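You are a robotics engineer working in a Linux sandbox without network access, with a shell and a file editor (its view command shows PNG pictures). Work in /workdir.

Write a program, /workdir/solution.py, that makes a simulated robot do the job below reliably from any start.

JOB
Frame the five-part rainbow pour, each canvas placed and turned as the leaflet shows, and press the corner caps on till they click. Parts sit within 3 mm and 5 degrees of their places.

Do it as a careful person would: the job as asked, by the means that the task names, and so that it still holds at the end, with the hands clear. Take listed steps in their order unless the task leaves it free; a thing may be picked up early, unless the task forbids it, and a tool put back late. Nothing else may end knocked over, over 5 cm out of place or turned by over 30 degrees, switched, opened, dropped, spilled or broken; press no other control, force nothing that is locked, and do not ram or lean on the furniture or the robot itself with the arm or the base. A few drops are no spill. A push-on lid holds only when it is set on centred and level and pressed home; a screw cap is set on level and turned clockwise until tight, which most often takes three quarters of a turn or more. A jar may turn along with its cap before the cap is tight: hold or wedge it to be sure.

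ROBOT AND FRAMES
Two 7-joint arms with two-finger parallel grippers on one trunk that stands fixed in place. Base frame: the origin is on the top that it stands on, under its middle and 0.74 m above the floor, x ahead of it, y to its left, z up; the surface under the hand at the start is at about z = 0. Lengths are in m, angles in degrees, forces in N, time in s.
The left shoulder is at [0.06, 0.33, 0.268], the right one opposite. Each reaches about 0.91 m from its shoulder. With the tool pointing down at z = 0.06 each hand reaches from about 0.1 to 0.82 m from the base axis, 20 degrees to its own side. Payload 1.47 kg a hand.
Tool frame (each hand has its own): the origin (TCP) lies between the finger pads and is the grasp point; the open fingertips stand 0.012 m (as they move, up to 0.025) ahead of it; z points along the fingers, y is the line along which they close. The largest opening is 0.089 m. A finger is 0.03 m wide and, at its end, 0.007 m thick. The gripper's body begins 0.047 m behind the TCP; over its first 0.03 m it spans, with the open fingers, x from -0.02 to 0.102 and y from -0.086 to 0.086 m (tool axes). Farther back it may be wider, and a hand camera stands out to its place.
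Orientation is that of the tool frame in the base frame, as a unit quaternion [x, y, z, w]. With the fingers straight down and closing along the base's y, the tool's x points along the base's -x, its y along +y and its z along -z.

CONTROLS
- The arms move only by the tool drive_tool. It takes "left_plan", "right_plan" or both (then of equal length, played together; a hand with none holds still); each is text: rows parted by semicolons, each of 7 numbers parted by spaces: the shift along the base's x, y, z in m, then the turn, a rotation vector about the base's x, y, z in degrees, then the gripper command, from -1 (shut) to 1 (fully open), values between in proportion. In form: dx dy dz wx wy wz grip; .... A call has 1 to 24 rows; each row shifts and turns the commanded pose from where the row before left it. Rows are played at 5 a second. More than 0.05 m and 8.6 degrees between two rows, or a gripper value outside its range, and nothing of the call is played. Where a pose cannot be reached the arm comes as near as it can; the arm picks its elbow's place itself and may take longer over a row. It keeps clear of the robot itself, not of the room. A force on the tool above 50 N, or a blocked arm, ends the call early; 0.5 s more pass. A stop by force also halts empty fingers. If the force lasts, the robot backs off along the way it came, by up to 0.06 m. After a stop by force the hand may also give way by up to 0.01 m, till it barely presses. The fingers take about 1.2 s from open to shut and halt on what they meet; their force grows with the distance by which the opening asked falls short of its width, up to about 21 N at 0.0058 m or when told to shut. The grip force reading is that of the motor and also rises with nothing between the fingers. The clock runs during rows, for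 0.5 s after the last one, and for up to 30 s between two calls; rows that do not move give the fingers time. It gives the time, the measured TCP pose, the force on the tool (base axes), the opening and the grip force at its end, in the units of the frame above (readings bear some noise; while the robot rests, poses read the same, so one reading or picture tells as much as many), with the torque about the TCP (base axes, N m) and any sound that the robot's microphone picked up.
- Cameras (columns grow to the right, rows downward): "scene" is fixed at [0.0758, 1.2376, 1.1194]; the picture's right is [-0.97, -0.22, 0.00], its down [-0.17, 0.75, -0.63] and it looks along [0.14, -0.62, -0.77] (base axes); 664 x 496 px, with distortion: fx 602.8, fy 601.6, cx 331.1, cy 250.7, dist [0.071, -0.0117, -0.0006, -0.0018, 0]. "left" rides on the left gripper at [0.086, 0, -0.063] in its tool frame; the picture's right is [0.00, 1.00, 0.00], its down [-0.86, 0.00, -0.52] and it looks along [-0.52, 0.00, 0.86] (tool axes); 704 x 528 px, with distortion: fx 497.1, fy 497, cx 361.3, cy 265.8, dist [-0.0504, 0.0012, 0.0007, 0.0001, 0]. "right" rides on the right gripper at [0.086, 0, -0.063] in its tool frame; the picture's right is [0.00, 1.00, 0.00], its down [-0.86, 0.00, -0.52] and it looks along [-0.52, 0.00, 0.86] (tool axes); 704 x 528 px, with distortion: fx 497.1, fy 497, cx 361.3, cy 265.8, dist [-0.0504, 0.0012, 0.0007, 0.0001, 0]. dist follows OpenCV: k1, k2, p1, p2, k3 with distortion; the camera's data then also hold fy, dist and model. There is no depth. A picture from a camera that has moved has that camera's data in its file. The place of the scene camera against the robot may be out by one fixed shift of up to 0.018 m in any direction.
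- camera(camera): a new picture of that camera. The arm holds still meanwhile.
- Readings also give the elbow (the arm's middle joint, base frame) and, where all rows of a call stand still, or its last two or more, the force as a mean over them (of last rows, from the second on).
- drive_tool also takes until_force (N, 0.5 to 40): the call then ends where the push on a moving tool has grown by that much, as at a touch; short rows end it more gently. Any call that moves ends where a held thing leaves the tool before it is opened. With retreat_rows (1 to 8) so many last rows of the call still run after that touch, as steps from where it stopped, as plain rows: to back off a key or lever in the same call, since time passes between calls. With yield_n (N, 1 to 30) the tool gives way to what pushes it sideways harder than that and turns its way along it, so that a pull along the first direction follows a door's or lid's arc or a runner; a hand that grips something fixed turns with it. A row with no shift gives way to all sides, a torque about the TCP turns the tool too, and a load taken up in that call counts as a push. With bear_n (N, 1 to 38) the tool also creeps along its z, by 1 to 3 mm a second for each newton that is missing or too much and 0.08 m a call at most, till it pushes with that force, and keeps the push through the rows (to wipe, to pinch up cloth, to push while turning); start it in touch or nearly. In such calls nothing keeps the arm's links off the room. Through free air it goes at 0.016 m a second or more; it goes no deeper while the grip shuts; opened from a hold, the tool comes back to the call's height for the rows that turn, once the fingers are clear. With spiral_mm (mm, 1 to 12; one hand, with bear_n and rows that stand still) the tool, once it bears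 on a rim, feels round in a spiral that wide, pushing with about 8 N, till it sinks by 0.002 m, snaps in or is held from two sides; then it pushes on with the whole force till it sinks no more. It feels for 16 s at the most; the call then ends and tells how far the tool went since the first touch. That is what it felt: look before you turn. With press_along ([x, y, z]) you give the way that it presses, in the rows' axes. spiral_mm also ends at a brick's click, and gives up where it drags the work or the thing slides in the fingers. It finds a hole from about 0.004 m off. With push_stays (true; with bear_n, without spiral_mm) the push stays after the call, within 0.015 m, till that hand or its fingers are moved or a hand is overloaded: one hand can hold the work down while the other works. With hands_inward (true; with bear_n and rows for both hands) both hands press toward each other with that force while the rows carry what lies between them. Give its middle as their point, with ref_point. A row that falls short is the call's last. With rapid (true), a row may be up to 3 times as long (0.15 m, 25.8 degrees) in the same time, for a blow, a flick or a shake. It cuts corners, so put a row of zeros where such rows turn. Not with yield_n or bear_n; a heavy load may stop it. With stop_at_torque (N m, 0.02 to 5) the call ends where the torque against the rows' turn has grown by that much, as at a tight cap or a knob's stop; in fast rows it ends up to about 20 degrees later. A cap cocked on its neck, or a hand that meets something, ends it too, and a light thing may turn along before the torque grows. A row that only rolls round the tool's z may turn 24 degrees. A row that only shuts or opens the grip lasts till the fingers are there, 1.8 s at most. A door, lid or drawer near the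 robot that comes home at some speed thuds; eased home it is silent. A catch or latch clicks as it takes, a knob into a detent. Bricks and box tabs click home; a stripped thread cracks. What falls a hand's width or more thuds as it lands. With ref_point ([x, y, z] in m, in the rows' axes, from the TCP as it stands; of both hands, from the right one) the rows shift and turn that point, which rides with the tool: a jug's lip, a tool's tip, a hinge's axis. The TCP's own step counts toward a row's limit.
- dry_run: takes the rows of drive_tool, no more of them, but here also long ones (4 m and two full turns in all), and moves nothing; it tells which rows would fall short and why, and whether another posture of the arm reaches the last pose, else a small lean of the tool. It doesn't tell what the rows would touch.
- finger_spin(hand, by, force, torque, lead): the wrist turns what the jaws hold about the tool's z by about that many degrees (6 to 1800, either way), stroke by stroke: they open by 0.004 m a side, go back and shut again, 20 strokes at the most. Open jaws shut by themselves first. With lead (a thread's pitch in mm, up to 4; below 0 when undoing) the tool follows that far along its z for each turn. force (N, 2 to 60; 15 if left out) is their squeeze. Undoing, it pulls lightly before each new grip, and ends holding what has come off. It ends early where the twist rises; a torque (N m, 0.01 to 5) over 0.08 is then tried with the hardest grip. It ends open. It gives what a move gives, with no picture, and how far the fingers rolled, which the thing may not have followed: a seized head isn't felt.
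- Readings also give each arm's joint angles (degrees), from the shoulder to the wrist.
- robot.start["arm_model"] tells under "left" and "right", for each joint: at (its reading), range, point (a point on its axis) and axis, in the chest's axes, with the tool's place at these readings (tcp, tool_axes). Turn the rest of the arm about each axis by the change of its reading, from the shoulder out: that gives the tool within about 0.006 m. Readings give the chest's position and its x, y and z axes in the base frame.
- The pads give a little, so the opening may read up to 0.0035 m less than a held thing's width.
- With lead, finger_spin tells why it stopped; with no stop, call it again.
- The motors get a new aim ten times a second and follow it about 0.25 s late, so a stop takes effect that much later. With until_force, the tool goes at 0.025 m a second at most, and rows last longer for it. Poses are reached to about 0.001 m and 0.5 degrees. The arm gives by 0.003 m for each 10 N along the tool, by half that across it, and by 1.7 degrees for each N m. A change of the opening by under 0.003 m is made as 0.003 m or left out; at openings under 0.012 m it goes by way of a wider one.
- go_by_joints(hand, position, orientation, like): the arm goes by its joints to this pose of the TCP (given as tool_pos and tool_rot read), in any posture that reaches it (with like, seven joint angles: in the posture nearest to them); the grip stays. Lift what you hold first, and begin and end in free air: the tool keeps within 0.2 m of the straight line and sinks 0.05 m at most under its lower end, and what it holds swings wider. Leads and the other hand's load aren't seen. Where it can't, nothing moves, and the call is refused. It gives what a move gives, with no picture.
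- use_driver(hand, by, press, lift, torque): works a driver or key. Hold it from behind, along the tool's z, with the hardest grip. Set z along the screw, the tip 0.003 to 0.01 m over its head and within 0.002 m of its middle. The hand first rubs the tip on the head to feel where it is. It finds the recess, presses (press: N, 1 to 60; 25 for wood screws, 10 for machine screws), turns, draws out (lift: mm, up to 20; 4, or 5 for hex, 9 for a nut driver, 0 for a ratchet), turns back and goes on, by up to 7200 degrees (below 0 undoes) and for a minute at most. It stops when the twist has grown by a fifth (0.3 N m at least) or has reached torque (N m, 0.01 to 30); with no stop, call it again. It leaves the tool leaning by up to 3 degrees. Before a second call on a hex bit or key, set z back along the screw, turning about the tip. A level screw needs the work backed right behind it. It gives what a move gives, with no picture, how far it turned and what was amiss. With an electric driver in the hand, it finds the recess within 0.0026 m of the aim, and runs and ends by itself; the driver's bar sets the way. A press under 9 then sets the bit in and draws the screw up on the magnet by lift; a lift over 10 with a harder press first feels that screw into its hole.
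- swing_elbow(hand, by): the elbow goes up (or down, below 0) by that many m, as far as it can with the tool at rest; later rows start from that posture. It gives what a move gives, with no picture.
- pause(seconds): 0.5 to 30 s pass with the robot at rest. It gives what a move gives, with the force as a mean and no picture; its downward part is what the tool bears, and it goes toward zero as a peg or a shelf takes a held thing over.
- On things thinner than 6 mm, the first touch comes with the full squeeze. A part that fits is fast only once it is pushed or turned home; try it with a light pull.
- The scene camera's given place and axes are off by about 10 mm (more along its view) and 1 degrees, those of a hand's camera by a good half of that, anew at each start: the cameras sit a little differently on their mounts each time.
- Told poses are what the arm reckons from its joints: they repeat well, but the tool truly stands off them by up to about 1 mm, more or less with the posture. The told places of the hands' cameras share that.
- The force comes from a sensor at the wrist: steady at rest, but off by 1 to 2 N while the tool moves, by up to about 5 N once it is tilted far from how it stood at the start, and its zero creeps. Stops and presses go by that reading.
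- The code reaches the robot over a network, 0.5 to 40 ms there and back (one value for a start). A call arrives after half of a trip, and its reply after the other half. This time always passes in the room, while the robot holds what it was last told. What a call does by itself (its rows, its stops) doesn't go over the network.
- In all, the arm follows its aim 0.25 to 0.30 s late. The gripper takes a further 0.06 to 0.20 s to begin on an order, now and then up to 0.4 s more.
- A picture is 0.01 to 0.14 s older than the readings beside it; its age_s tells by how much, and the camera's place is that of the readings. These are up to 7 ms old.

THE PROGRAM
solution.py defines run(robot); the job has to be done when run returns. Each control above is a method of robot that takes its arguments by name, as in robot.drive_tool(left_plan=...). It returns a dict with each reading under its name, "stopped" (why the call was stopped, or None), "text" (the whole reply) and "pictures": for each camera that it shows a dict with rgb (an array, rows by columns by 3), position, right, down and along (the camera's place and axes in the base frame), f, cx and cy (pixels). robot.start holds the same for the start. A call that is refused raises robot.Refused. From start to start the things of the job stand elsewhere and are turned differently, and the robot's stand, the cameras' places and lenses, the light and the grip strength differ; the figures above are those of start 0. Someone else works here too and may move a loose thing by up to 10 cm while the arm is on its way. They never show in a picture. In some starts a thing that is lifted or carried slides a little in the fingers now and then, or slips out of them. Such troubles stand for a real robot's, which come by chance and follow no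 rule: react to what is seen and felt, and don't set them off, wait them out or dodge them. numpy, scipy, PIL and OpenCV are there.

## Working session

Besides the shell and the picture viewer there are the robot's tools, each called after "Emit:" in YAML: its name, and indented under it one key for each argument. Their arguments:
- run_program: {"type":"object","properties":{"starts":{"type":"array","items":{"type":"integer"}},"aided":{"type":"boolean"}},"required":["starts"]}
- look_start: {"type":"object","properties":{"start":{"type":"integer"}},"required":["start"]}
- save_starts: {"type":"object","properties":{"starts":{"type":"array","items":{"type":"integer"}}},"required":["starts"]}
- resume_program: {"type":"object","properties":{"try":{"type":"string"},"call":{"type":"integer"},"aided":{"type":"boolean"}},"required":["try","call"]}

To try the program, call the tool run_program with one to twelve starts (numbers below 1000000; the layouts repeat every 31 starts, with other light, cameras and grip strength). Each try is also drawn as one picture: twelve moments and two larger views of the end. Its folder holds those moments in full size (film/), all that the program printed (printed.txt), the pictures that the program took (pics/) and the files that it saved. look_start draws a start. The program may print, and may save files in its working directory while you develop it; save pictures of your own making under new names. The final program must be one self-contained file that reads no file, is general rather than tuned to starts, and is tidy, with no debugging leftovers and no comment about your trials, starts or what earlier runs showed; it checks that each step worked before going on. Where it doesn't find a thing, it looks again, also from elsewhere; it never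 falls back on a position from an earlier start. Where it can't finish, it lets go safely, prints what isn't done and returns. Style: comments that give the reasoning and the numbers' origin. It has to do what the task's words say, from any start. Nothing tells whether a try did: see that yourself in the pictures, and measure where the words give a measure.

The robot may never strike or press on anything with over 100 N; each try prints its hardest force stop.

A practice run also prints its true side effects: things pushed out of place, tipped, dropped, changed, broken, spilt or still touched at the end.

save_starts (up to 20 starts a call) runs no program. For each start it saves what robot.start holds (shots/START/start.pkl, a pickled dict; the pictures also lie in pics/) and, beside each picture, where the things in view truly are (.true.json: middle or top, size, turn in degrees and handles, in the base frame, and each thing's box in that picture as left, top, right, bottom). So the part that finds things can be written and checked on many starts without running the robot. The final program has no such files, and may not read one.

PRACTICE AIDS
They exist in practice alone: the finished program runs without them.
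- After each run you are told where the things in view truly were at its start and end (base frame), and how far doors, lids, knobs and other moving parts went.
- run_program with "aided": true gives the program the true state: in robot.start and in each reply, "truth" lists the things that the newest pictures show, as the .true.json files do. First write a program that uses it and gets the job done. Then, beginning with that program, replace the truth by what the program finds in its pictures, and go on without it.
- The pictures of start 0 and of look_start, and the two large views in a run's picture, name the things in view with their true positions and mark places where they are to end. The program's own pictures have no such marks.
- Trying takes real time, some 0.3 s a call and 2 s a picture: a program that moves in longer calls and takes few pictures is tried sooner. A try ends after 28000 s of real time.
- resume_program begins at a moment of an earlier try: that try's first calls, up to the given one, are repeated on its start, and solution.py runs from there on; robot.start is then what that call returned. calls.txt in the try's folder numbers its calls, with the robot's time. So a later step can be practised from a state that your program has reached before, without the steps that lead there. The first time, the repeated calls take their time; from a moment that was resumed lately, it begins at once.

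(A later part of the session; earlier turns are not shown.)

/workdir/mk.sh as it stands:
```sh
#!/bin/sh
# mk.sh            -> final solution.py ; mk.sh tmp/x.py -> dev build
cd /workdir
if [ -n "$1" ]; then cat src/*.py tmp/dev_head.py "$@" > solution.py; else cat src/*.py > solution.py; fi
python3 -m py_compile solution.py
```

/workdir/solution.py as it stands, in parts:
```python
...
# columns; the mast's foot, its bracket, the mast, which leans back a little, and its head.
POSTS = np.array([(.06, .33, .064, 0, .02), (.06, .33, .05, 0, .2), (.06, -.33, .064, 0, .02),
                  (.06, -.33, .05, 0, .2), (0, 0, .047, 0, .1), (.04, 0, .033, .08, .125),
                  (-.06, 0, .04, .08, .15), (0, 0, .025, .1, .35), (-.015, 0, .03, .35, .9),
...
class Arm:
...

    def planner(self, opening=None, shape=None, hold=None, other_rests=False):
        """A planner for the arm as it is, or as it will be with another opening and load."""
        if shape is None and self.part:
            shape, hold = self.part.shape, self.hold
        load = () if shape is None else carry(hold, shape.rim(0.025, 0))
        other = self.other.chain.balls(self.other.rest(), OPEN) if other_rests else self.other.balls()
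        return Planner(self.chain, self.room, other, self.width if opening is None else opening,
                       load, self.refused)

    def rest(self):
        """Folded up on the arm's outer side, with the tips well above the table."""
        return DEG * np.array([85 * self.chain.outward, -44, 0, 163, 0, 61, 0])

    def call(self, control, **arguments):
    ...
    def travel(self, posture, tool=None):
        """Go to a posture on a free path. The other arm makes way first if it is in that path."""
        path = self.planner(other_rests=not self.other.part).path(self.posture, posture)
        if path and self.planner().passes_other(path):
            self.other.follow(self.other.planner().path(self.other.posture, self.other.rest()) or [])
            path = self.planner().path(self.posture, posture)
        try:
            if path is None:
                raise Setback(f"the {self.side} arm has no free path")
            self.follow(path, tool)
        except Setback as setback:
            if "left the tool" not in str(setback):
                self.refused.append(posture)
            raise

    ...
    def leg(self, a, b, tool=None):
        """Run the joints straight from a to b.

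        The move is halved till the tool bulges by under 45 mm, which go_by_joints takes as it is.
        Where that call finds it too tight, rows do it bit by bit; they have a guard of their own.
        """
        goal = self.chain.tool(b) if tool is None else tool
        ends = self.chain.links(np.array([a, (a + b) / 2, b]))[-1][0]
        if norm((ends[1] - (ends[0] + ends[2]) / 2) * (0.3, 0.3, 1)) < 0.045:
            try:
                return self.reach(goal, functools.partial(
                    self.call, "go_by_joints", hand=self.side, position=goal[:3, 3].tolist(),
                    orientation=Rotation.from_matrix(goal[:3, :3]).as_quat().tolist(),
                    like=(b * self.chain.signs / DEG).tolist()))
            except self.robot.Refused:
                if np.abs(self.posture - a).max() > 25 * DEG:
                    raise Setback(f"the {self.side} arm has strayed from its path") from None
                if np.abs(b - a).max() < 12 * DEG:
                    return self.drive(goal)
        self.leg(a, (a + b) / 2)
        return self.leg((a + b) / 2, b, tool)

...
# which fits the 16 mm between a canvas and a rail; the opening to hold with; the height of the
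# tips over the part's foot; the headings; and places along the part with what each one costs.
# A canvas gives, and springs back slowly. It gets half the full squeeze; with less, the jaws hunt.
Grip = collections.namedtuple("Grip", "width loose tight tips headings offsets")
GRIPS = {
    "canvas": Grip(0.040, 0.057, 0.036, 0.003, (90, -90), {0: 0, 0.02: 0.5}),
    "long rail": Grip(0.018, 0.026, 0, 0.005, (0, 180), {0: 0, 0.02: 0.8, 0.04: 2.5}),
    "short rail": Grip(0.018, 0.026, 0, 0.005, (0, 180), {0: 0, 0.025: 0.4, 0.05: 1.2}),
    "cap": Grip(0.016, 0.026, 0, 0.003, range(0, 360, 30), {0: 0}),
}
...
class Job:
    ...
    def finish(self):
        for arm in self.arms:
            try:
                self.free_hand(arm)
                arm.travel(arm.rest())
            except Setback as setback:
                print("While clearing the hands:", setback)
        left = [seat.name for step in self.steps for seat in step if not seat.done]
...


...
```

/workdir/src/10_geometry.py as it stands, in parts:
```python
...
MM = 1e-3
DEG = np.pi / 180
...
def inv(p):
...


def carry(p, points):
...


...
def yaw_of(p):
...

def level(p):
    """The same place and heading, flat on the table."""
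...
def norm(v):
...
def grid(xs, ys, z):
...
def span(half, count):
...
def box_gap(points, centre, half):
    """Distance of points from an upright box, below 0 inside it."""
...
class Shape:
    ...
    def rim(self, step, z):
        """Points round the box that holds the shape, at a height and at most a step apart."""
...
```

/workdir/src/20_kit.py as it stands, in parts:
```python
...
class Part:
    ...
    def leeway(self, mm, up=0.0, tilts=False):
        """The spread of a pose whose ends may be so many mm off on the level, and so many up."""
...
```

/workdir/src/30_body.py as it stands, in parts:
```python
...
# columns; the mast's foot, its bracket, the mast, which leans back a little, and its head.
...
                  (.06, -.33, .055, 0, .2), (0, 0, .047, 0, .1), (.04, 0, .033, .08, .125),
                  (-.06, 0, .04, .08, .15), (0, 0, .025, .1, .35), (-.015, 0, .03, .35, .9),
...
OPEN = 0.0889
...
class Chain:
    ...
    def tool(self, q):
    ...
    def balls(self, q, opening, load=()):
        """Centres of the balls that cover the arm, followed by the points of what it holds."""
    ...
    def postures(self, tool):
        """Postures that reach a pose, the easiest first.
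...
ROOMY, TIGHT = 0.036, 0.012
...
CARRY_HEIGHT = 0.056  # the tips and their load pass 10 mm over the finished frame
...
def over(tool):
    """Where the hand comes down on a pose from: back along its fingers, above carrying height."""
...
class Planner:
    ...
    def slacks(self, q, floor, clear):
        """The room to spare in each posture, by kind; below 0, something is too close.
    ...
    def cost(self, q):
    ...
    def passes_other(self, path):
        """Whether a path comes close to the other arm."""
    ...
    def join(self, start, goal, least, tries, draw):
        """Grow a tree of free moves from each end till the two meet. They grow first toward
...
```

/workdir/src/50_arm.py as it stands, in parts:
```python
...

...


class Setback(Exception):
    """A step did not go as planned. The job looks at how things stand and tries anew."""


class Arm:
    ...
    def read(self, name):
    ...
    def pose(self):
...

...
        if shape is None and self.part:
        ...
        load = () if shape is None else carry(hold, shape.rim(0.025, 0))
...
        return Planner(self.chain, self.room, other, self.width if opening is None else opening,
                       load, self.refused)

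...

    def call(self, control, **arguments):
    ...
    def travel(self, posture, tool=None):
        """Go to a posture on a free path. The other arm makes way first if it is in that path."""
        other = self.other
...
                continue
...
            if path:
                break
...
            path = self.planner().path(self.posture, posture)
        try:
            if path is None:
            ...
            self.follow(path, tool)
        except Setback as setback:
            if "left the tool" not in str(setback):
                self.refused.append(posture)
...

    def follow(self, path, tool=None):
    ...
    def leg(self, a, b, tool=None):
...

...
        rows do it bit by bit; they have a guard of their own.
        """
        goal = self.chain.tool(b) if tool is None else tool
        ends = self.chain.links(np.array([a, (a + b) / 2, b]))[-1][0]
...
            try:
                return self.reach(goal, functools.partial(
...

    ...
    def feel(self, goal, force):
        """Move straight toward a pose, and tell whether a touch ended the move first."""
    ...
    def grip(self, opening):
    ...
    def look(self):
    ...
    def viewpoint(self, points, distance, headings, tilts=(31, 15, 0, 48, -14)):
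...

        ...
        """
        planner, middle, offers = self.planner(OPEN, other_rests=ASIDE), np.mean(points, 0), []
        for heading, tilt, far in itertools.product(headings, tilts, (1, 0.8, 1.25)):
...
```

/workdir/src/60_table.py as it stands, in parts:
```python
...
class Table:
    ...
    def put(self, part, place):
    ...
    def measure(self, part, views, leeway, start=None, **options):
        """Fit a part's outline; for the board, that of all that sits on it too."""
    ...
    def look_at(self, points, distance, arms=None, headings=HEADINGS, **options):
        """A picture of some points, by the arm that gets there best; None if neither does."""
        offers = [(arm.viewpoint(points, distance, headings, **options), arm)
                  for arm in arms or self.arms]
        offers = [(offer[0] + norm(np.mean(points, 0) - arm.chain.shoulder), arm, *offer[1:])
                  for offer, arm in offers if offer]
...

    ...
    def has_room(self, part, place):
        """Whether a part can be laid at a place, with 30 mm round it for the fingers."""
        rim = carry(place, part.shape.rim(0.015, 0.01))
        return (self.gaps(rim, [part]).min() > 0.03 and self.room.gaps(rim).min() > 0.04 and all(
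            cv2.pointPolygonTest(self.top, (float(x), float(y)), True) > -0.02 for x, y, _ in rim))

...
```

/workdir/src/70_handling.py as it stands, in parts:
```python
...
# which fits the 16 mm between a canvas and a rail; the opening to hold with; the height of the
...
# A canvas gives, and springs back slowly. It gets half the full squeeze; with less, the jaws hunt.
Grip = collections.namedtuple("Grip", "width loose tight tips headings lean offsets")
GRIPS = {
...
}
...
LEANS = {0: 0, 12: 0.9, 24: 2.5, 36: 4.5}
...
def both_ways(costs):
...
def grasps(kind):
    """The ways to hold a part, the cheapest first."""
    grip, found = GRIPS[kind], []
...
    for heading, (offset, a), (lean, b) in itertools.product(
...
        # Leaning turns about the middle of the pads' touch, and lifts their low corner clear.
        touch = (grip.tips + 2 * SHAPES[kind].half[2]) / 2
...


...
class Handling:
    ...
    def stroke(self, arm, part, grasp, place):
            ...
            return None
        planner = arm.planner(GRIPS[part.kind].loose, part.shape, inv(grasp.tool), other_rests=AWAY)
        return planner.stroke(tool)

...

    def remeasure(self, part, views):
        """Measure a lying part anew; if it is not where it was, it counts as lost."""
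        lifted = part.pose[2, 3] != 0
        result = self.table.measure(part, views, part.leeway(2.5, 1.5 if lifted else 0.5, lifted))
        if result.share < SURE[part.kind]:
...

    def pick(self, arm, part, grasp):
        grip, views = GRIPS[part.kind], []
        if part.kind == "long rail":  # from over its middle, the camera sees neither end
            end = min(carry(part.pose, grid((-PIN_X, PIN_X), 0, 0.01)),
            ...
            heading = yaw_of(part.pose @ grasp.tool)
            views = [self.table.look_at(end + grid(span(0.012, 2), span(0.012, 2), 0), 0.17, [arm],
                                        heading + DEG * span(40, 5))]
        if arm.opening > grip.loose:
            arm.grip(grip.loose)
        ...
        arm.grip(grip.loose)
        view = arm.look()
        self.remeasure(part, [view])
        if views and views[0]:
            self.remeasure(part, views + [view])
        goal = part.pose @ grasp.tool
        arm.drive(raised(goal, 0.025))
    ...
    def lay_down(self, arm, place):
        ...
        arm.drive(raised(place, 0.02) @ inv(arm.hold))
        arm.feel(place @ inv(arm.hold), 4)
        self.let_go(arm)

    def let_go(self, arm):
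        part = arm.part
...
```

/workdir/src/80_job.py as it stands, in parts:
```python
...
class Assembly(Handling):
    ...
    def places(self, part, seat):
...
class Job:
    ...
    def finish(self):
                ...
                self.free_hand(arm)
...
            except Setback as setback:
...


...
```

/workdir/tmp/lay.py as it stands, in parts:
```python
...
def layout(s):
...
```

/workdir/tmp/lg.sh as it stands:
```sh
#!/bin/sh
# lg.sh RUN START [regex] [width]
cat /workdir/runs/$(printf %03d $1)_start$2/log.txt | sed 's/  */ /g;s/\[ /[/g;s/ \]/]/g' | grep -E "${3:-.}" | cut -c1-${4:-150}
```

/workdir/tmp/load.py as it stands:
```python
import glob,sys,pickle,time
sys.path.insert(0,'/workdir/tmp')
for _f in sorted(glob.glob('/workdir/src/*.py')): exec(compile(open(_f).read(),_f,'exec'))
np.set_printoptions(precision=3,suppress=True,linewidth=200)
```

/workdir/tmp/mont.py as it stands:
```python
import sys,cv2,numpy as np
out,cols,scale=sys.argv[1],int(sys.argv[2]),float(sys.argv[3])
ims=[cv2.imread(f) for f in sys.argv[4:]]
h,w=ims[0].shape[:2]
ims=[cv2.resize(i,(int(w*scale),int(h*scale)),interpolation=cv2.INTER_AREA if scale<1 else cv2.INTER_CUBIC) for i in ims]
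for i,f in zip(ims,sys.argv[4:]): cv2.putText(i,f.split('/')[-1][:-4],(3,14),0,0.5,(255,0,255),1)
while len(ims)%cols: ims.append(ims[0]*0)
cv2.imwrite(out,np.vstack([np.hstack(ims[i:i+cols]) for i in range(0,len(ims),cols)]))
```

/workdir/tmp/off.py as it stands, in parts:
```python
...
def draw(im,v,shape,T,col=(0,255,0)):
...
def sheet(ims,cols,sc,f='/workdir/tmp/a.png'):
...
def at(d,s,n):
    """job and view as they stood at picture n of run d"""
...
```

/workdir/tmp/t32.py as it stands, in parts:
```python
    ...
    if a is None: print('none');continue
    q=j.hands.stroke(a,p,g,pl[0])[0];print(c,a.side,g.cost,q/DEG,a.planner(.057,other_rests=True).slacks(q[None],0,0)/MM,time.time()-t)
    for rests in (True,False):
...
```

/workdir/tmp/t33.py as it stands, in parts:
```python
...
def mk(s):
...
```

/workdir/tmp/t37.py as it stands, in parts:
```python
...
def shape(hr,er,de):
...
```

View /workdir/tmp/a.png

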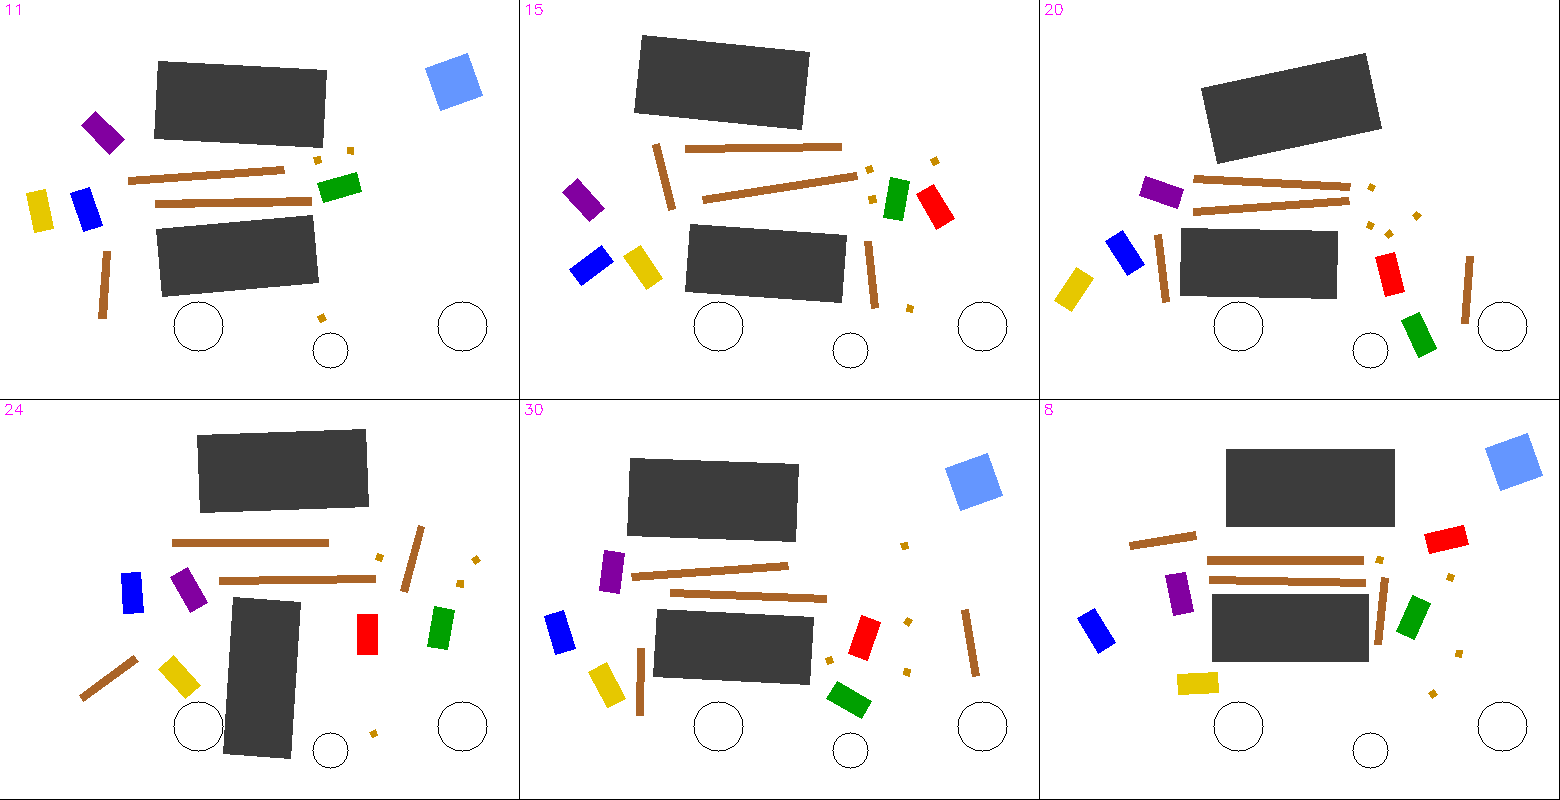

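```bash
cd /workdir && cat > tmp/ed.py <<'E'
def sub(f,a,b,c=1):
    import glob
    f=glob.glob(f'/workdir/src/{f}_*.py')[0] if isinstance(f,int) else f
    s=open(f).read();assert s.count(a)>=1,(f,a);open(f,'w').write(s.replace(a,b) if c==0 else s.replace(a,b,c))
E
python3 - <<'E'
exec(open('tmp/ed.py').read())
sub(50,'''    def planner(self, opening=None, shape=None, hold=None, other_rests=False):
        """A planner for the arm as it is, or as it will be with another opening and load."""''','''    def planner(self, opening=None, shape=None, hold=None, other_rests=None):
        """A planner for things as they are, or as they will be with another opening and load,
        or with the other arm in a posture of rest."""''')
sub(50,'''        other = self.other.chain.balls(self.other.rest(), OPEN) if other_rests else self.other.balls()
''','''        other = (self.other.balls() if other_rests is None
                 else self.other.chain.balls(self.other.rest(other_rests), OPEN))
''')
sub(50,'''    def rest(self):
        """Folded up on the arm's outer side, with the tips well above the table."""
        return DEG * np.array([85 * self.chain.outward, -44, 0, 163, 0, 61, 0])
''','''    def rest(self, where):
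        return DEG * np.array([where[0] * self.chain.outward, *where[1:]])
''')
sub(50,'''class Setback(Exception):''','''# Postures of rest: folded up on the arm's outer side; and turned on round to the back, which
# takes its shoulder out of the way as well.
ASIDE, AWAY = (85, -44, 0, 163, 0, 61, 0), (160, -17, 0, 154, 0, 50, 0)


class Setback(Exception):''')
sub(50,'''        path = self.planner(other_rests=not self.other.part).path(self.posture, posture)
        if path and self.planner().passes_other(path):
            self.other.follow(self.other.planner().path(self.other.posture, self.other.rest()) or [])
            path = self.planner().path(self.posture, posture)
''','''        other = self.other
        for rest in (None,) if other.part else (ASIDE, AWAY):
            planner = self.planner(other_rests=rest)
            if rest == ASIDE and planner.passes_other([posture, posture]):
                continue
            path = planner.path(self.posture, posture)
            if path:
                break
        if path and rest and self.planner().passes_other(path):
            other.follow(other.planner().path(other.posture, other.rest(rest)) or [])
            path = self.planner().path(self.posture, posture)
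''')
sub(50,'other_rests=True','other_rests=ASIDE')
sub(70,'other_rests=True','other_rests=AWAY')
sub(50,'''        The move is halved till the tool bulges by under 45 mm, which go_by_joints takes as it is.
        Where that call finds it too tight, rows do it bit by bit; they have a guard of their own.
''','''        The move is halved till the tool bulges by under 45 mm, which go_by_joints takes as it is;
        with a load, also till it is short and so stays slow. Where that call finds it too tight,
        rows do it bit by bit; they have a guard of their own.
''')
sub(50,'''        if norm((ends[1] - (ends[0] + ends[2]) / 2) * (0.3, 0.3, 1)) < 0.045:
''','''        bulge = norm((ends[1] - (ends[0] + ends[2]) / 2) * (0.3, 0.3, 1))
        if bulge < 0.045 and not (self.part and norm(ends[2] - ends[0]) > 0.15):
''')
sub(30,'''POSTS = np.array([(.06, .33, .064, 0, .02), (.06, .33, .05, 0, .2), (.06, -.33, .064, 0, .02),
                  (.06, -.33, .05, 0, .2),''','''POSTS = np.array([(.06, .33, .064, 0, .02), (.06, .33, .055, 0, .2), (.06, -.33, .064, 0, .02),
                  (.06, -.33, .055, 0, .2),''')
sub(70,'''# tips over the part's foot; the headings; and places along the part with what each one costs.
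''','''# tips over the part's foot; the headings; the most lean, for pads that touch a rail with a corner
# only let it swing; and places along the part with what each one costs.
''')
sub(70,'''"width loose tight tips headings offsets")
GRIPS = {
    "canvas": Grip(0.040, 0.057, 0.036, 0.003, (90, -90), {0: 0, 0.02: 0.5}),
    "long rail": Grip(0.018, 0.022, 0, 0.007, (0, 180), {0: 0, 0.02: 0.8, 0.04: 2.5}),
    "short rail": Grip(0.018, 0.022, 0, 0.007, (0, 180), {0: 0, 0.025: 0.4, 0.05: 1.2}),
    "cap": Grip(0.016, 0.026, 0, 0.003, range(0, 360, 30), {0: 0}),''','''"width loose tight tips headings lean offsets")
GRIPS = {
    "canvas": Grip(0.040, 0.057, 0.036, 0.003, (90, -90), 36, {0: 0, 0.02: 0.5}),
    "long rail": Grip(0.018, 0.022, 0, 0.007, (0, 180), 12,
                      {0: 0, 0.02: 0.6, 0.04: 1.5, 0.06: 3, 0.08: 5}),
    "short rail": Grip(0.018, 0.022, 0, 0.007, (0, 180), 24, {0: 0, 0.025: 0.4, 0.05: 1.2}),
    "cap": Grip(0.016, 0.026, 0, 0.003, range(0, 360, 30), 36, {0: 0}),''')
sub(70,'''    grip, found = GRIPS[kind], []
    for heading, (offset, a), (lean, b) in itertools.product(
            grip.headings, both_ways(grip.offsets), both_ways(LEANS)):
''','''    grip, found = GRIPS[kind], []
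    leans = {lean: cost * 36 / grip.lean for lean, cost in LEANS.items() if lean <= grip.lean}
    for heading, (offset, a), (lean, b) in itertools.product(
            grip.headings, both_ways(grip.offsets), both_ways(leans)):
''')
sub(80,'arm.travel(arm.rest())','arm.travel(arm.rest(ASIDE))')
E
cat > tmp/t40.py <<'E'
exec(open('/workdir/tmp/t33.py').read().split('for s in (20,24)')[0])
j=mk(20)
for a in j.arms:
    for w in (ASIDE,AWAY): print(a.planner(OPEN,other_rests=ASIDE).slacks(a.rest(w)[None],CARRY_HEIGHT,0)/MM,a.chain.tool(a.rest(w))[:3,3]/MM)
E
python3 tmp/t40.py; (python3 tmp/dry.py 11 15 20 & python3 tmp/dry.py 24 30 8; wait) 2>&1 | tail -12
```

```text
[[ 92. 130. 200. 177. 115. 162. 102.]] [ 82. 576. 170.]
[[133. 173. 300. -32. 207.  95.  42.]] [-222.  433.  111.]
[[ 92. 130. 200.  31. 115. 162. 102.]] [  82. -576.  170.]
[[133. 173. 300. -32. 207.  95.  42.]] [-222. -433.  111.]
11 cpu20/5 cap l5.0, press l4.7/0.3 r0.12, flip
24 cpu34/5 RELAY yello l>r, long  r4.0, short l4.4, cap l6.6, press l9.7/7.5 r0.09
15 cpu26/7 yello l4.0, flip, long  r4.9, press l4.6/0.3 r0.12, flip
30 cpu15/3 green l6.2, flip, long  l5.0, flip, press l3.3/0.0 r0.20, flip
8 cpu13/3 yello l4.1, flip, press l3.3/0.0 r0.18, flip
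20 cpu23/5 red c l3.5, flip, green r6.5, long  l7.9, flip, press l3.2/0.0 r0.16, flip
```

```bash
cd /workdir && cat > tmp/t40.py <<'E'
exec(open('/workdir/tmp/t33.py').read().split('for s in (20,24)')[0])
j=mk(20)
a=j.arms[0]
for w in ((160,-17,0,154,0,50,0),(160,-22,0,158,0,50,0),(160,-24,0,159,0,48,0),(160,-22,0,158,0,50,90),(160,-27,0,160,0,47,0)): print(w,a.planner(OPEN,other_rests=ASIDE).slacks(a.rest(w)[None],CARRY_HEIGHT,0)/MM,a.chain.tool(a.rest(w))[:3,3]/MM)
for s in (20,15,30):
  j=mk(s)
  seat=j.steps[1][0];p=[p for p in j.table.parts if p.name==seat.name][0];pl=j.hands.places(p,seat);print(s,pl[0][:3,3]/MM)
  for a in j.arms:
    R=[]
    for g in grasps(p.kind):
        place=pl[0]
        P=a.planner(GRIPS[p.kind].loose,p.shape,inv(g.tool),AWAY);o=[]
        for tool,fl in((place@g.tool,-.004),(over(place@g.tool),.056)):
            q=a.chain.postures(tool)
            if len(q): S=P.slacks(q,fl,TIGHT);k=S[:,:3].min(1).argmax();o.append((S[k,:3].min(),S[k]/MM,q[k]/DEG))
        if len(o)==2: R.append((min(o,key=lambda x:x[0]),a.side,g.cost,(place@g.tool)[1,3]/MM,(place@g.tool)[1,2],j.hands.cost(a,p,g,place)))
    for r in sorted(R,key=lambda r:r[2]+min(r[-1],20))[:3]: print('   ',r[1],'%.1f y%.0f lean%.2f cost%.1f'%r[2:],r[0][1],r[0][2])
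E
python3 tmp/t40.py
```

```text
(160, -17, 0, 154, 0, 50, 0) [[133. 173. 300. -32. 207.  95.  42.]] [-222.  433.  111.]
(160, -22, 0, 158, 0, 50, 0) [[130. 154. 293. -14. 198.  98.  44.]] [-205.  427.  113.]
(160, -24, 0, 159, 0, 48, 0) [[128. 149. 291. -16. 195. 109.  50.]] [-211.  429.  119.]
(160, -22, 0, 158, 0, 50, 90) [[130. 154. 293.  16. 198. 108.  40.]] [-205.  427.  113.]
(160, -27, 0, 160, 0, 47, 0) [[126. 144. 288. -17. 189. 124.  61.]] [-215.  430.  129.]
20 [141. 278.  10.]
    left 1.5 y238 lean0.00 cost5.9 [ -3.  18. 357. 242. 149.  57.  14.] [-151.   36.  126.  175.  131.  -39.  -66.]
    left 3.0 y218 lean0.00 cost5.9 [ -3.   2. 358. 293. 149.  57.  15.] [ -14.  -14.  -32.  166.  164.  -26. -119.]
    left 3.3 y254 lean0.21 cost6.4 [ -3.  30. 323. 274. 131.  40.  14.] [-156.   25.  110.  165.  155.  -35. -109.]
    right 4.2 y234 lean0.21 cost3.1 [ -3. 244.  16. 221. 131.  40.  14.] [-155.  -52. -117.  112.  -65.   45. -147.]
    right 5.7 y214 lean0.21 cost3.2 [ -3. 213.  33. 255. 131.  40.  15.] [  34.   37.   48.  118.  -48.   32. -155.]
    right 7.7 y194 lean0.21 cost3.0 [ -3. 275.  -3. 266. 105.  40.  15.] [-122.  -47. -141.   88.  141.  -45.   21.]
15 [141. 215.  10.]
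    left 0.0 y215 lean0.00 cost5.2 [  5.  10. 313. 298. 139.  57.  15.] [ -18.  -12.  -29.  165.  166.  -26. -121.]
    left 0.6 y235 lean0.00 cost5.2 [  5.  22. 313. 264. 139.  57.  15.] [ -94.  -18.   33.  169. -159.  -27. -167.]
    left 0.6 y195 lean-0.00 cost5.3 [  5.  42. 313. 266. 128.  57.  14.] [-120.  -14.   50.  163. -157.  -27.    3.]
    right 0.6 y195 lean0.00 cost3.2 [ 14. 249.   1. 300. 110. 102.  19.] [  42.   27.   44.  111.  -23.   51. -169.]
    right 1.5 y175 lean0.00 cost2.6 [  5. 240.  40. 245. 129.  57.  14.] [-157.  -48. -115.  115.  -55.   56. -149.]
    right 3.0 y155 lean-0.00 cost2.0 [  5. 238.  30. 264. 107.  57.  15.] [-133.  -25. -146.  123.  -23.   38.   11.]
30 [183. 295.  10.]
    left 0.0 y295 lean-0.00 cost5.0 [  6.  13. 370. 218. 184. 102.  19.] [ -52.  -31.   24.  165. -163.  -45.   49.]
    left 0.6 y275 lean-0.00 cost4.4 [ 12.  19. 370. 233. 164. 102.  20.] [-105.  -55.   49.  169. -136.  -62.   -3.]
    left 1.5 y255 lean-0.00 cost3.6 [ 22.  29. 370. 256. 184. 102.  19.] [ -55.  -25.   17.  162. -170.  -43.   45.]
    right 4.2 y251 lean0.21 cost0.8 [ 46. 258.  23. 265. 149.  85.  19.] [-145.  -30. -134.  112.  -31.   38. -169.]
    right 3.3 y270 lean0.21 cost1.8 [ 32. 270.   9. 264. 145. 106.  19.] [-136.  -30. -143.  107.  -26.   38.    8.]
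    right 3.3 y270 lean0.21 cost2.0 [ 29. 292.   9. 264. 105.  85.  19.] [ 95.  26. -19. 108.  17.  37. 160.]
```

```bash
cd /workdir && python3 - <<'E'
exec(open('tmp/ed.py').read())
sub(50,'(160, -17, 0, 154, 0, 50, 0)','(160, -22, 0, 158, 0, 50, 90)')
sub(60,'''                  for arm in arms or self.arms]
        offers =''','''                  for arm in arms or self.arms if not arm.part]
        offers =''')
sub(60,'''        rim = carry(place, part.shape.rim(0.015, 0.01))
        return (self.gaps''','''        rim, board = carry(place, part.shape.rim(0.015, 0.01)), self.board
        if board.pose is None:  # it was pushed or moved: most likely by little, at most by 0.1 m
            if box_gap(carry(inv(board.last_seen), rim), 0, board.shape.half).min() < 0.11:
                return False
        return (self.gaps''')
sub(70,'''        arm.feel(place @ inv(arm.hold), 4)
        self.let_go(arm)
''','''        arm.feel(place @ inv(arm.hold), 4)
        self.let_go(arm)
        self.table.put(part, level(part.pose))
''')
sub(80,'''        except Setback as setback:
            print("Setback:", setback)''','''        except (Setback, robot.Refused) as setback:
            print("Setback:", setback)''')
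E
./mk.sh tmp/e_job.py
```

```text
(no output)
```

Emit:
run_program:
  starts: [20,24,11,8]
  aided: true

```text
start 20: the program ran to its end; ended at 372 s after 254 calls; force stops 0; side effects: none; picture: runs/029_start20/film.png
truly, at the start (base frame, m): frame backboard middle [0.216, 0.277, 0.02], turned -91.0 degrees; red mini canvas middle [0.189, -0.05, 0.008], turned 104.0 degrees; yellow mini canvas middle [0.151, 0.74, 0.008], turned -123.0 degrees; green mini canvas middle [0.038, -0.122, 0.008], turned 115.0 degrees; blue mini canvas middle [0.242, 0.613, 0.008], turned -57.0 degrees; purple mini canvas middle [0.394, 0.521, 0.008], turned -19.0 degrees; long frame rail middle [0.359, 0.247, 0.01], turned -86.0 degrees; short frame rail middle [0.204, 0.52, 0.01], turned 7.0 degrees; long frame rail middle [0.417, 0.245, 0.01], turned -93.0 degrees; short frame rail middle [0.15, -0.244, 0.01], turned -4.0 degrees; corner cap middle [0.311, -0.001, 0.008], turned 154.0 degrees; corner cap middle [0.406, -0.004, 0.008], turned 150.0 degrees; corner cap middle [0.336, -0.117, 0.008], turned -44.0 degrees; corner cap middle [0.289, -0.048, 0.008], turned 40.0 degrees; frame leaflet middle [0.604, 0.196, 0.133], turned -78.0 degrees
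truly, at the end (base frame, m): frame backboard middle [0.216, 0.277, 0.02], turned -91.0 degrees; red mini canvas middle [0.217, 0.414, 0.019], turned -91.0 degrees; yellow mini canvas middle [0.217, 0.346, 0.019], turned -91.0 degrees; green mini canvas middle [0.217, 0.277, 0.019], turned -91.0 degrees; blue mini canvas middle [0.215, 0.209, 0.019], turned -91.0 degrees; purple mini canvas middle [0.215, 0.141, 0.019], turned -91.0 degrees; long frame rail middle [0.359, 0.247, 0.01], turned -86.0 degrees; short frame rail middle [0.204, 0.52, 0.01], turned 7.0 degrees; long frame rail middle [0.417, 0.245, 0.01], turned -93.0 degrees; short frame rail middle [0.15, -0.244, 0.01], turned -4.0 degrees; corner cap middle [0.311, -0.001, 0.008], turned 154.0 degrees; corner cap middle [0.406, -0.004, 0.008], turned 150.0 degrees; corner cap middle [0.336, -0.117, 0.008], turned -44.0 degrees; corner cap middle [0.289, -0.048, 0.008], turned 40.0 degrees
Setback: the long rail is no longer where it was
Setback: the long rail is no longer where it was
Setback: the long rail is no longer where it was
Setback: the long rail is no longer where it was
Setback: the long rail is no longer where it was
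Not done: long rail, long rail, short rail, short rail, cap, cap, cap, cap cpu 46

start 24: the program ran to its end; ended at 255 s after 187 calls; force stops 0; side effects: fr long is still touched; picture: runs/029_start24/film.png
truly, at the start (base frame, m): frame backboard middle [0.18, 0.17, 0.02], turned -4.0 degrees; red mini canvas middle [0.288, -0.094, 0.008], turned -89.0 degrees; yellow mini canvas middle [0.182, 0.376, 0.008], turned -48.0 degrees; green mini canvas middle [0.304, -0.277, 0.008], turned -100.0 degrees; blue mini canvas middle [0.393, 0.494, 0.008], turned -86.0 degrees; purple mini canvas middle [0.4, 0.353, 0.008], turned 120.0 degrees; long frame rail middle [0.425, 0.082, 0.01], turned -89.0 degrees; short frame rail middle [0.179, 0.553, 0.01], turned -54.0 degrees; long frame rail middle [0.518, 0.199, 0.01], turned -90.0 degrees; short frame rail middle [0.478, -0.207, 0.01], turned -15.0 degrees; corner cap middle [0.475, -0.365, 0.008], turned -140.0 degrees; corner cap middle [0.481, -0.124, 0.008], turned 68.0 degrees; corner cap middle [0.416, -0.326, 0.008], turned -6.0 degrees; corner cap middle [0.041, -0.109, 0.008], turned 26.0 degrees; frame leaflet middle [0.697, 0.117, 0.133], turned -88.0 degrees
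truly, at the end (base frame, m): frame backboard middle [0.18, 0.17, 0.02], turned -4.0 degrees; red mini canvas middle [0.045, 0.18, 0.019], turned -4.0 degrees; yellow mini canvas middle [0.112, 0.176, 0.019], turned -4.0 degrees; green mini canvas middle [0.181, 0.171, 0.019], turned -4.0 degrees; blue mini canvas middle [0.248, 0.165, 0.019], turned -4.0 degrees; purple mini canvas middle [0.316, 0.16, 0.019], turned -4.0 degrees; long frame rail middle [0.425, 0.082, 0.01], turned -89.0 degrees; short frame rail middle [0.179, 0.553, 0.01], turned -54.0 degrees; long frame rail middle [0.174, 0.096, 0.064], turned -4.0 degrees; short frame rail middle [0.478, -0.207, 0.01], turned -15.0 degrees; corner cap middle [0.475, -0.365, 0.008], turned -140.0 degrees; corner cap middle [0.481, -0.124, 0.008], turned 68.0 degrees; corner cap middle [0.416, -0.326, 0.008], turned -6.0 degrees
    entered = self.ease(arm, place, ENTRY[part.kind], rubs_on_pins(part.shape))
                                                      ~~~~~~~~~~~~^^^^^^^^^^^^
  File "solution.py", line 1607, in rubs_on_pins
    turn = max(1.4 * MM / shape.holes[1][0], 0.55 * DEG)  # the arm's least turn is 0.5 degrees
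               ~~~~~~~~~^~~~~~~~~~~~~~~~~~~
TypeError: unsupported operand type(s) for /: 'float' and 'tuple' cpu 22

start 11: the program ran to its end; ended at 229 s after 163 calls; force stops 0; side effects: fr long is still touched; picture: runs/029_start11/film.png
truly, at the start (base frame, m): frame backboard middle [0.235, 0.231, 0.02], turned -85.0 degrees; yellow mini canvas middle [0.348, 0.725, 0.008], turned -78.0 degrees; green mini canvas middle [0.406, -0.024, 0.008], turned -164.0 degrees; blue mini canvas middle [0.351, 0.609, 0.008], turned 108.0 degrees; purple mini canvas middle [0.543, 0.568, 0.008], turned -45.0 degrees; long frame rail middle [0.368, 0.242, 0.01], turned -89.0 degrees; short frame rail middle [0.163, 0.563, 0.01], turned -4.0 degrees; long frame rail middle [0.437, 0.309, 0.01], turned -86.0 degrees; corner cap middle [0.08, 0.02, 0.008], turned 118.0 degrees; corner cap middle [0.498, -0.051, 0.008], turned 179.0 degrees; corner cap middle [0.474, 0.031, 0.008], turned 10.0 degrees; frame leaflet middle [0.614, 0.224, 0.133], turned -93.0 degrees; masking tape middle [0.67, -0.31, 0.013], turned -70.0 degrees
truly, at the end (base frame, m): frame backboard middle [0.235, 0.231, 0.02], turned -85.0 degrees; red mini canvas middle [0.223, 0.367, 0.019], turned -85.0 degrees; yellow mini canvas middle [0.228, 0.299, 0.019], turned -85.0 degrees; green mini canvas middle [0.235, 0.231, 0.019], turned -85.0 degrees; blue mini canvas middle [0.241, 0.163, 0.019], turned -85.0 degrees; purple mini canvas middle [0.247, 0.096, 0.019], turned -85.0 degrees; long frame rail middle [0.368, 0.242, 0.01], turned -89.0 degrees; short frame rail middle [0.163, 0.563, 0.01], turned -4.0 degrees; long frame rail middle [0.31, 0.238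, 0.063], turned 95.0 degrees; corner cap middle [0.08, 0.02, 0.008], turned 118.0 degrees; corner cap middle [0.498, -0.051, 0.008], turned 179.0 degrees; corner cap middle [0.474, 0.031, 0.008], turned 10.0 degrees; frame leaflet middle [0.614, 0.224, 0.133], turned -93.0 degrees
    entered = self.ease(arm, place, ENTRY[part.kind], rubs_on_pins(part.shape))
                                                      ~~~~~~~~~~~~^^^^^^^^^^^^
  File "solution.py", line 1607, in rubs_on_pins
    turn = max(1.4 * MM / shape.holes[1][0], 0.55 * DEG)  # the arm's least turn is 0.5 degrees
               ~~~~~~~~~^~~~~~~~~~~~~~~~~~~
TypeError: unsupported operand type(s) for /: 'float' and 'tuple' cpu 17

start 8: the program ran to its end; ended at 192 s after 152 calls; force stops 0; side effects: fr long is still touched; picture: runs/029_start8/film.png
truly, at the start (base frame, m): frame backboard middle [0.305, 0.2, 0.02], turned -90.0 degrees; red mini canvas middle [0.526, -0.191, 0.008], turned -167.0 degrees; yellow mini canvas middle [0.166, 0.43, 0.008], turned -177.0 degrees; green mini canvas middle [0.331, -0.109, 0.008], turned -114.0 degrees; blue mini canvas middle [0.298, 0.684, 0.008], turned 121.0 degrees; purple mini canvas middle [0.391, 0.476, 0.008], turned 101.0 degrees; long frame rail middle [0.421, 0.207, 0.01], turned 89.0 degrees; short frame rail middle [0.523, 0.517, 0.01], turned -81.0 degrees; long frame rail middle [0.474, 0.211, 0.01], turned -90.0 degrees; short frame rail middle [0.347, -0.028, 0.01], turned -6.0 degrees; corner cap middle [0.241, -0.223, 0.008], turned -97.0 degrees; corner cap middle [0.432, -0.202, 0.008], turned 164.0 degrees; corner cap middle [0.141, -0.158, 0.008], turned -51.0 degrees; corner cap middle [0.475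, -0.024, 0.008], turned -11.0 degrees; frame leaflet middle [0.656, 0.149, 0.133], turned -90.0 degrees; masking tape middle [0.72, -0.36, 0.013], turned -70.0 degrees
truly, at the end (base frame, m): frame backboard middle [0.305, 0.2, 0.02], turned -90.0 degrees; red mini canvas middle [0.305, 0.336, 0.019], turned -90.0 degrees; yellow mini canvas middle [0.305, 0.268, 0.019], turned -90.0 degrees; green mini canvas middle [0.305, 0.2, 0.019], turned -90.0 degrees; blue mini canvas middle [0.305, 0.132, 0.019], turned -90.0 degrees; purple mini canvas middle [0.305, 0.064, 0.019], turned -90.0 degrees; long frame rail middle [0.421, 0.207, 0.01], turned 89.0 degrees; short frame rail middle [0.523, 0.517, 0.01], turned -81.0 degrees; long frame rail middle [0.38, 0.2, 0.065], turned 90.0 degrees; short frame rail middle [0.347, -0.028, 0.01], turned -6.0 degrees; corner cap middle [0.241, -0.223, 0.008], turned -97.0 degrees; corner cap middle [0.432, -0.202, 0.008], turned 164.0 degrees; corner cap middle [0.141, -0.158, 0.008], turned -51.0 degrees; corner cap middle [0.475, -0.024, 0.008], turned -11.0 degrees; frame leaflet middle [0.656, 0.149, 0.133], turned -90.0 degrees
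    entered = self.ease(arm, place, ENTRY[part.kind], rubs_on_pins(part.shape))
                                                      ~~~~~~~~~~~~^^^^^^^^^^^^
  File "solution.py", line 1607, in rubs_on_pins
    turn = max(1.4 * MM / shape.holes[1][0], 0.55 * DEG)  # the arm's least turn is 0.5 degrees
               ~~~~~~~~~^~~~~~~~~~~~~~~~~~~
TypeError: unsupported operand type(s) for /: 'float' and 'tuple' cpu 15
```

```bash
cd /workdir && python3 - <<'E'
exec(open('tmp/ed.py').read())
sub(80,'1.4 * MM / shape.holes[1][0]','1.5 * MM / shape.half[0]')
import sys;sys.path.insert(0,'tmp')
from lay import layout
o=[]
for s in range(31):
    L={t['name']:t for t in layout(s)}
    b=L.get('frame backboard');l=L.get('frame leaflet')
    o.append('%d:%s'%(s,'%d'%((b['yaw']-l['yaw']+180)%360-180) if b and l else (b and b['yaw'],l and l['yaw'])))
print(' '.join(o))
E
tmp/lg.sh 29 20 | tail -32 | head -20
```

```text
0:(-92.0, None) 1:-7 2:-4 3:-16 4:-2 5:-18 6:-1 7:-1 8:0 9:22 10:18 11:8 12:4 13:0 14:-7 15:2 16:-12 17:2 18:4 19:-3 20:-13 21:-5 22:-3 23:-1 24:84 25:2 26:-9 27:6 28:-17 29:-158 30:-1
 v45 hold 0.99 [0.04 0.07 -0.4 -0. 0.08 0.01]
 v45 board 0.90 [-0.02 -0.12 -0.07 0.07]
 v45 alone 1.00 [0. -0. -0. -0.03] [215.35 277.36 -0.14] -90.60
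 v45 down [-0.75 0.36 9.75]
 v46 board 0.97 [0.21 0.17 0.14 -0.05]
 v46 alone 1.00 [0.01 -0. 0.01 0.02] [215.57 277.53 0.01] -90.64
 v46 seat 0.94 [0.74 -0.21 0.4]
 v46 advance call 185 t 263.20
 v46 == long rail left 0.35 0.00
Setback: the long rail is no longer where it was
 v48 advance call 196 t 282.90
 v49 == long rail left 0.35 0.00
Setback: the long rail is no longer where it was
 v51 advance call 204 t 295.20
 v52 == long rail left 0.35 0.00
Setback: the long rail is no longer where it was
 v54 advance call 212 t 307.50
 v55 == long rail left 0.35 0.00
Setback: the long rail is no longer where it was
 v57 advance call 220 t 319.70
```

Emit:
look_start:
  start: 29

```text
clock: 0.0
left_tool_pos: [0.4632, -0.0049, 0.2645]
left_tool_rot: [0.0, 1.0, 0.0, 0.0]
left_force: [0.0, 0.0, 0.0]
left_wrist_torque: [0.0, 0.0, 0.0]
left_grip_width: 0.0888
left_grip_force: 0.1
left_joint angles: [27.6, 9.5, 13.2, 99.6, -2.3, 71.1, -138.6]
left_elbow: [0.1421, 0.2741, 0.5489]
right_tool_pos: [0.4015, -0.4994, 0.2657]
right_tool_rot: [0.0, 1.0, 0.0, 0.0]
right_force: [0.0, 0.0, 0.0]
right_wrist_torque: [0.0, 0.0, 0.0]
right_grip_width: 0.0888
right_grip_force: 0.1
right_joint angles: [-69.6, -23.7, 37.4, 128.8, 14.9, 71.0, 140.4]
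right_elbow: [0.0621, -0.2439, 0.553]
chest position: [-0.0001, -0.0, 0.2681]
chest axes: [[1.0, 0.0, 0.0], [0.0, 1.0, 0.0], [0.0, 0.0, 1.0]]
pictures: runs/030_start29/pics/000_scene.png, runs/030_start29/pics/000_right.png, runs/030_start29/pics/000_left.png
```

```bash
cd /workdir && cat > tmp/t41.py <<'E'
import sys;sys.path.insert(0,'/workdir/tmp')
exec(open('/workdir/tmp/off.py').read())
j,a,v=at(29,20,48);j0,a0,v0=at(29,20,47)
p=min([p for p in j.table.parts if p.kind=='long rail'],key=lambda p:norm(p.pose[:2,3]-a.pose[:2,3]))
print(p.pose[:3,3]/MM,yaw_of(p.pose)/DEG)
for vs in ([v],[v0],[v0,v]):
    r=j.table.measure(p,vs,p.leeway(2.5,.5));print(r.share,r.pose[:3,3]/MM,yaw_of(r.pose)/DEG)
ims=[]
for w in (v0,v):
    im=w.rgb[...,::-1].copy();draw(im,w,p.shape,p.pose);ims.append(im)
sheet(ims,2,1)
E
python3 tmp/t41.py
```

```text
[358.31 246.57   0.  ] -86.58306586927975
1.0 [359.06 246.61  -0.08] -86.50704785879769
0.9521790749369352 [360.55 247.4    0.02] -86.60478939050843
0.628378845149887 [359.04 247.38  -0.1 ] -86.47433481967045
```

View /workdir/tmp/a.png

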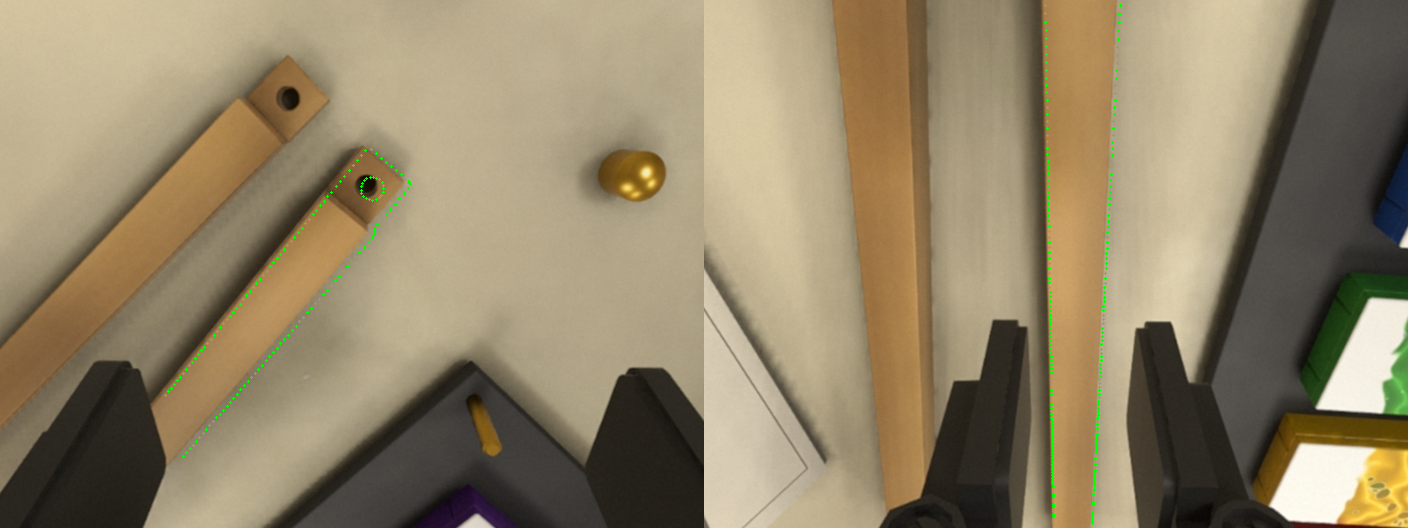

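```bash
cd /workdir && python3 - <<'E'
exec(open('tmp/ed.py').read())
sub(70,'def remeasure(self, part, views):','def remeasure(self, part, view):')
sub(70,'self.table.measure(part, views, part.leeway(2.5, 1.5','self.table.measure(part, [view], part.leeway(2.5, 1.5')
sub(70,'''        grip, views = GRIPS[part.kind], []
''','''        grip = GRIPS[part.kind]
''')
sub(70,'''            views = [self.table.look_at(end + grid(span(0.012, 2), span(0.012, 2), 0), 0.17, [arm],
                                        heading + DEG * span(40, 5))]
''','''            view = self.table.look_at(end + grid(span(0.012, 2), span(0.012, 2), 0), 0.17, [arm],
                                      heading + DEG * span(40, 5))
            if view:
                self.remeasure(part, view)
''')
sub(70,'''        view = arm.look()
        self.remeasure(part, [view])
        if views and views[0]:
            self.remeasure(part, views + [view])
''','''        self.remeasure(part, arm.look())
''')
E
python3 tmp/mont.py tmp/a.png 2 1 runs/030_start29/pics/000_scene.png runs/030_start29/pics/000_left.png; ls runs/030_start29/pics
```

```text
000_left.json
000_left.png
000_right.json
000_right.png
000_scene.json
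000_scene.png
```

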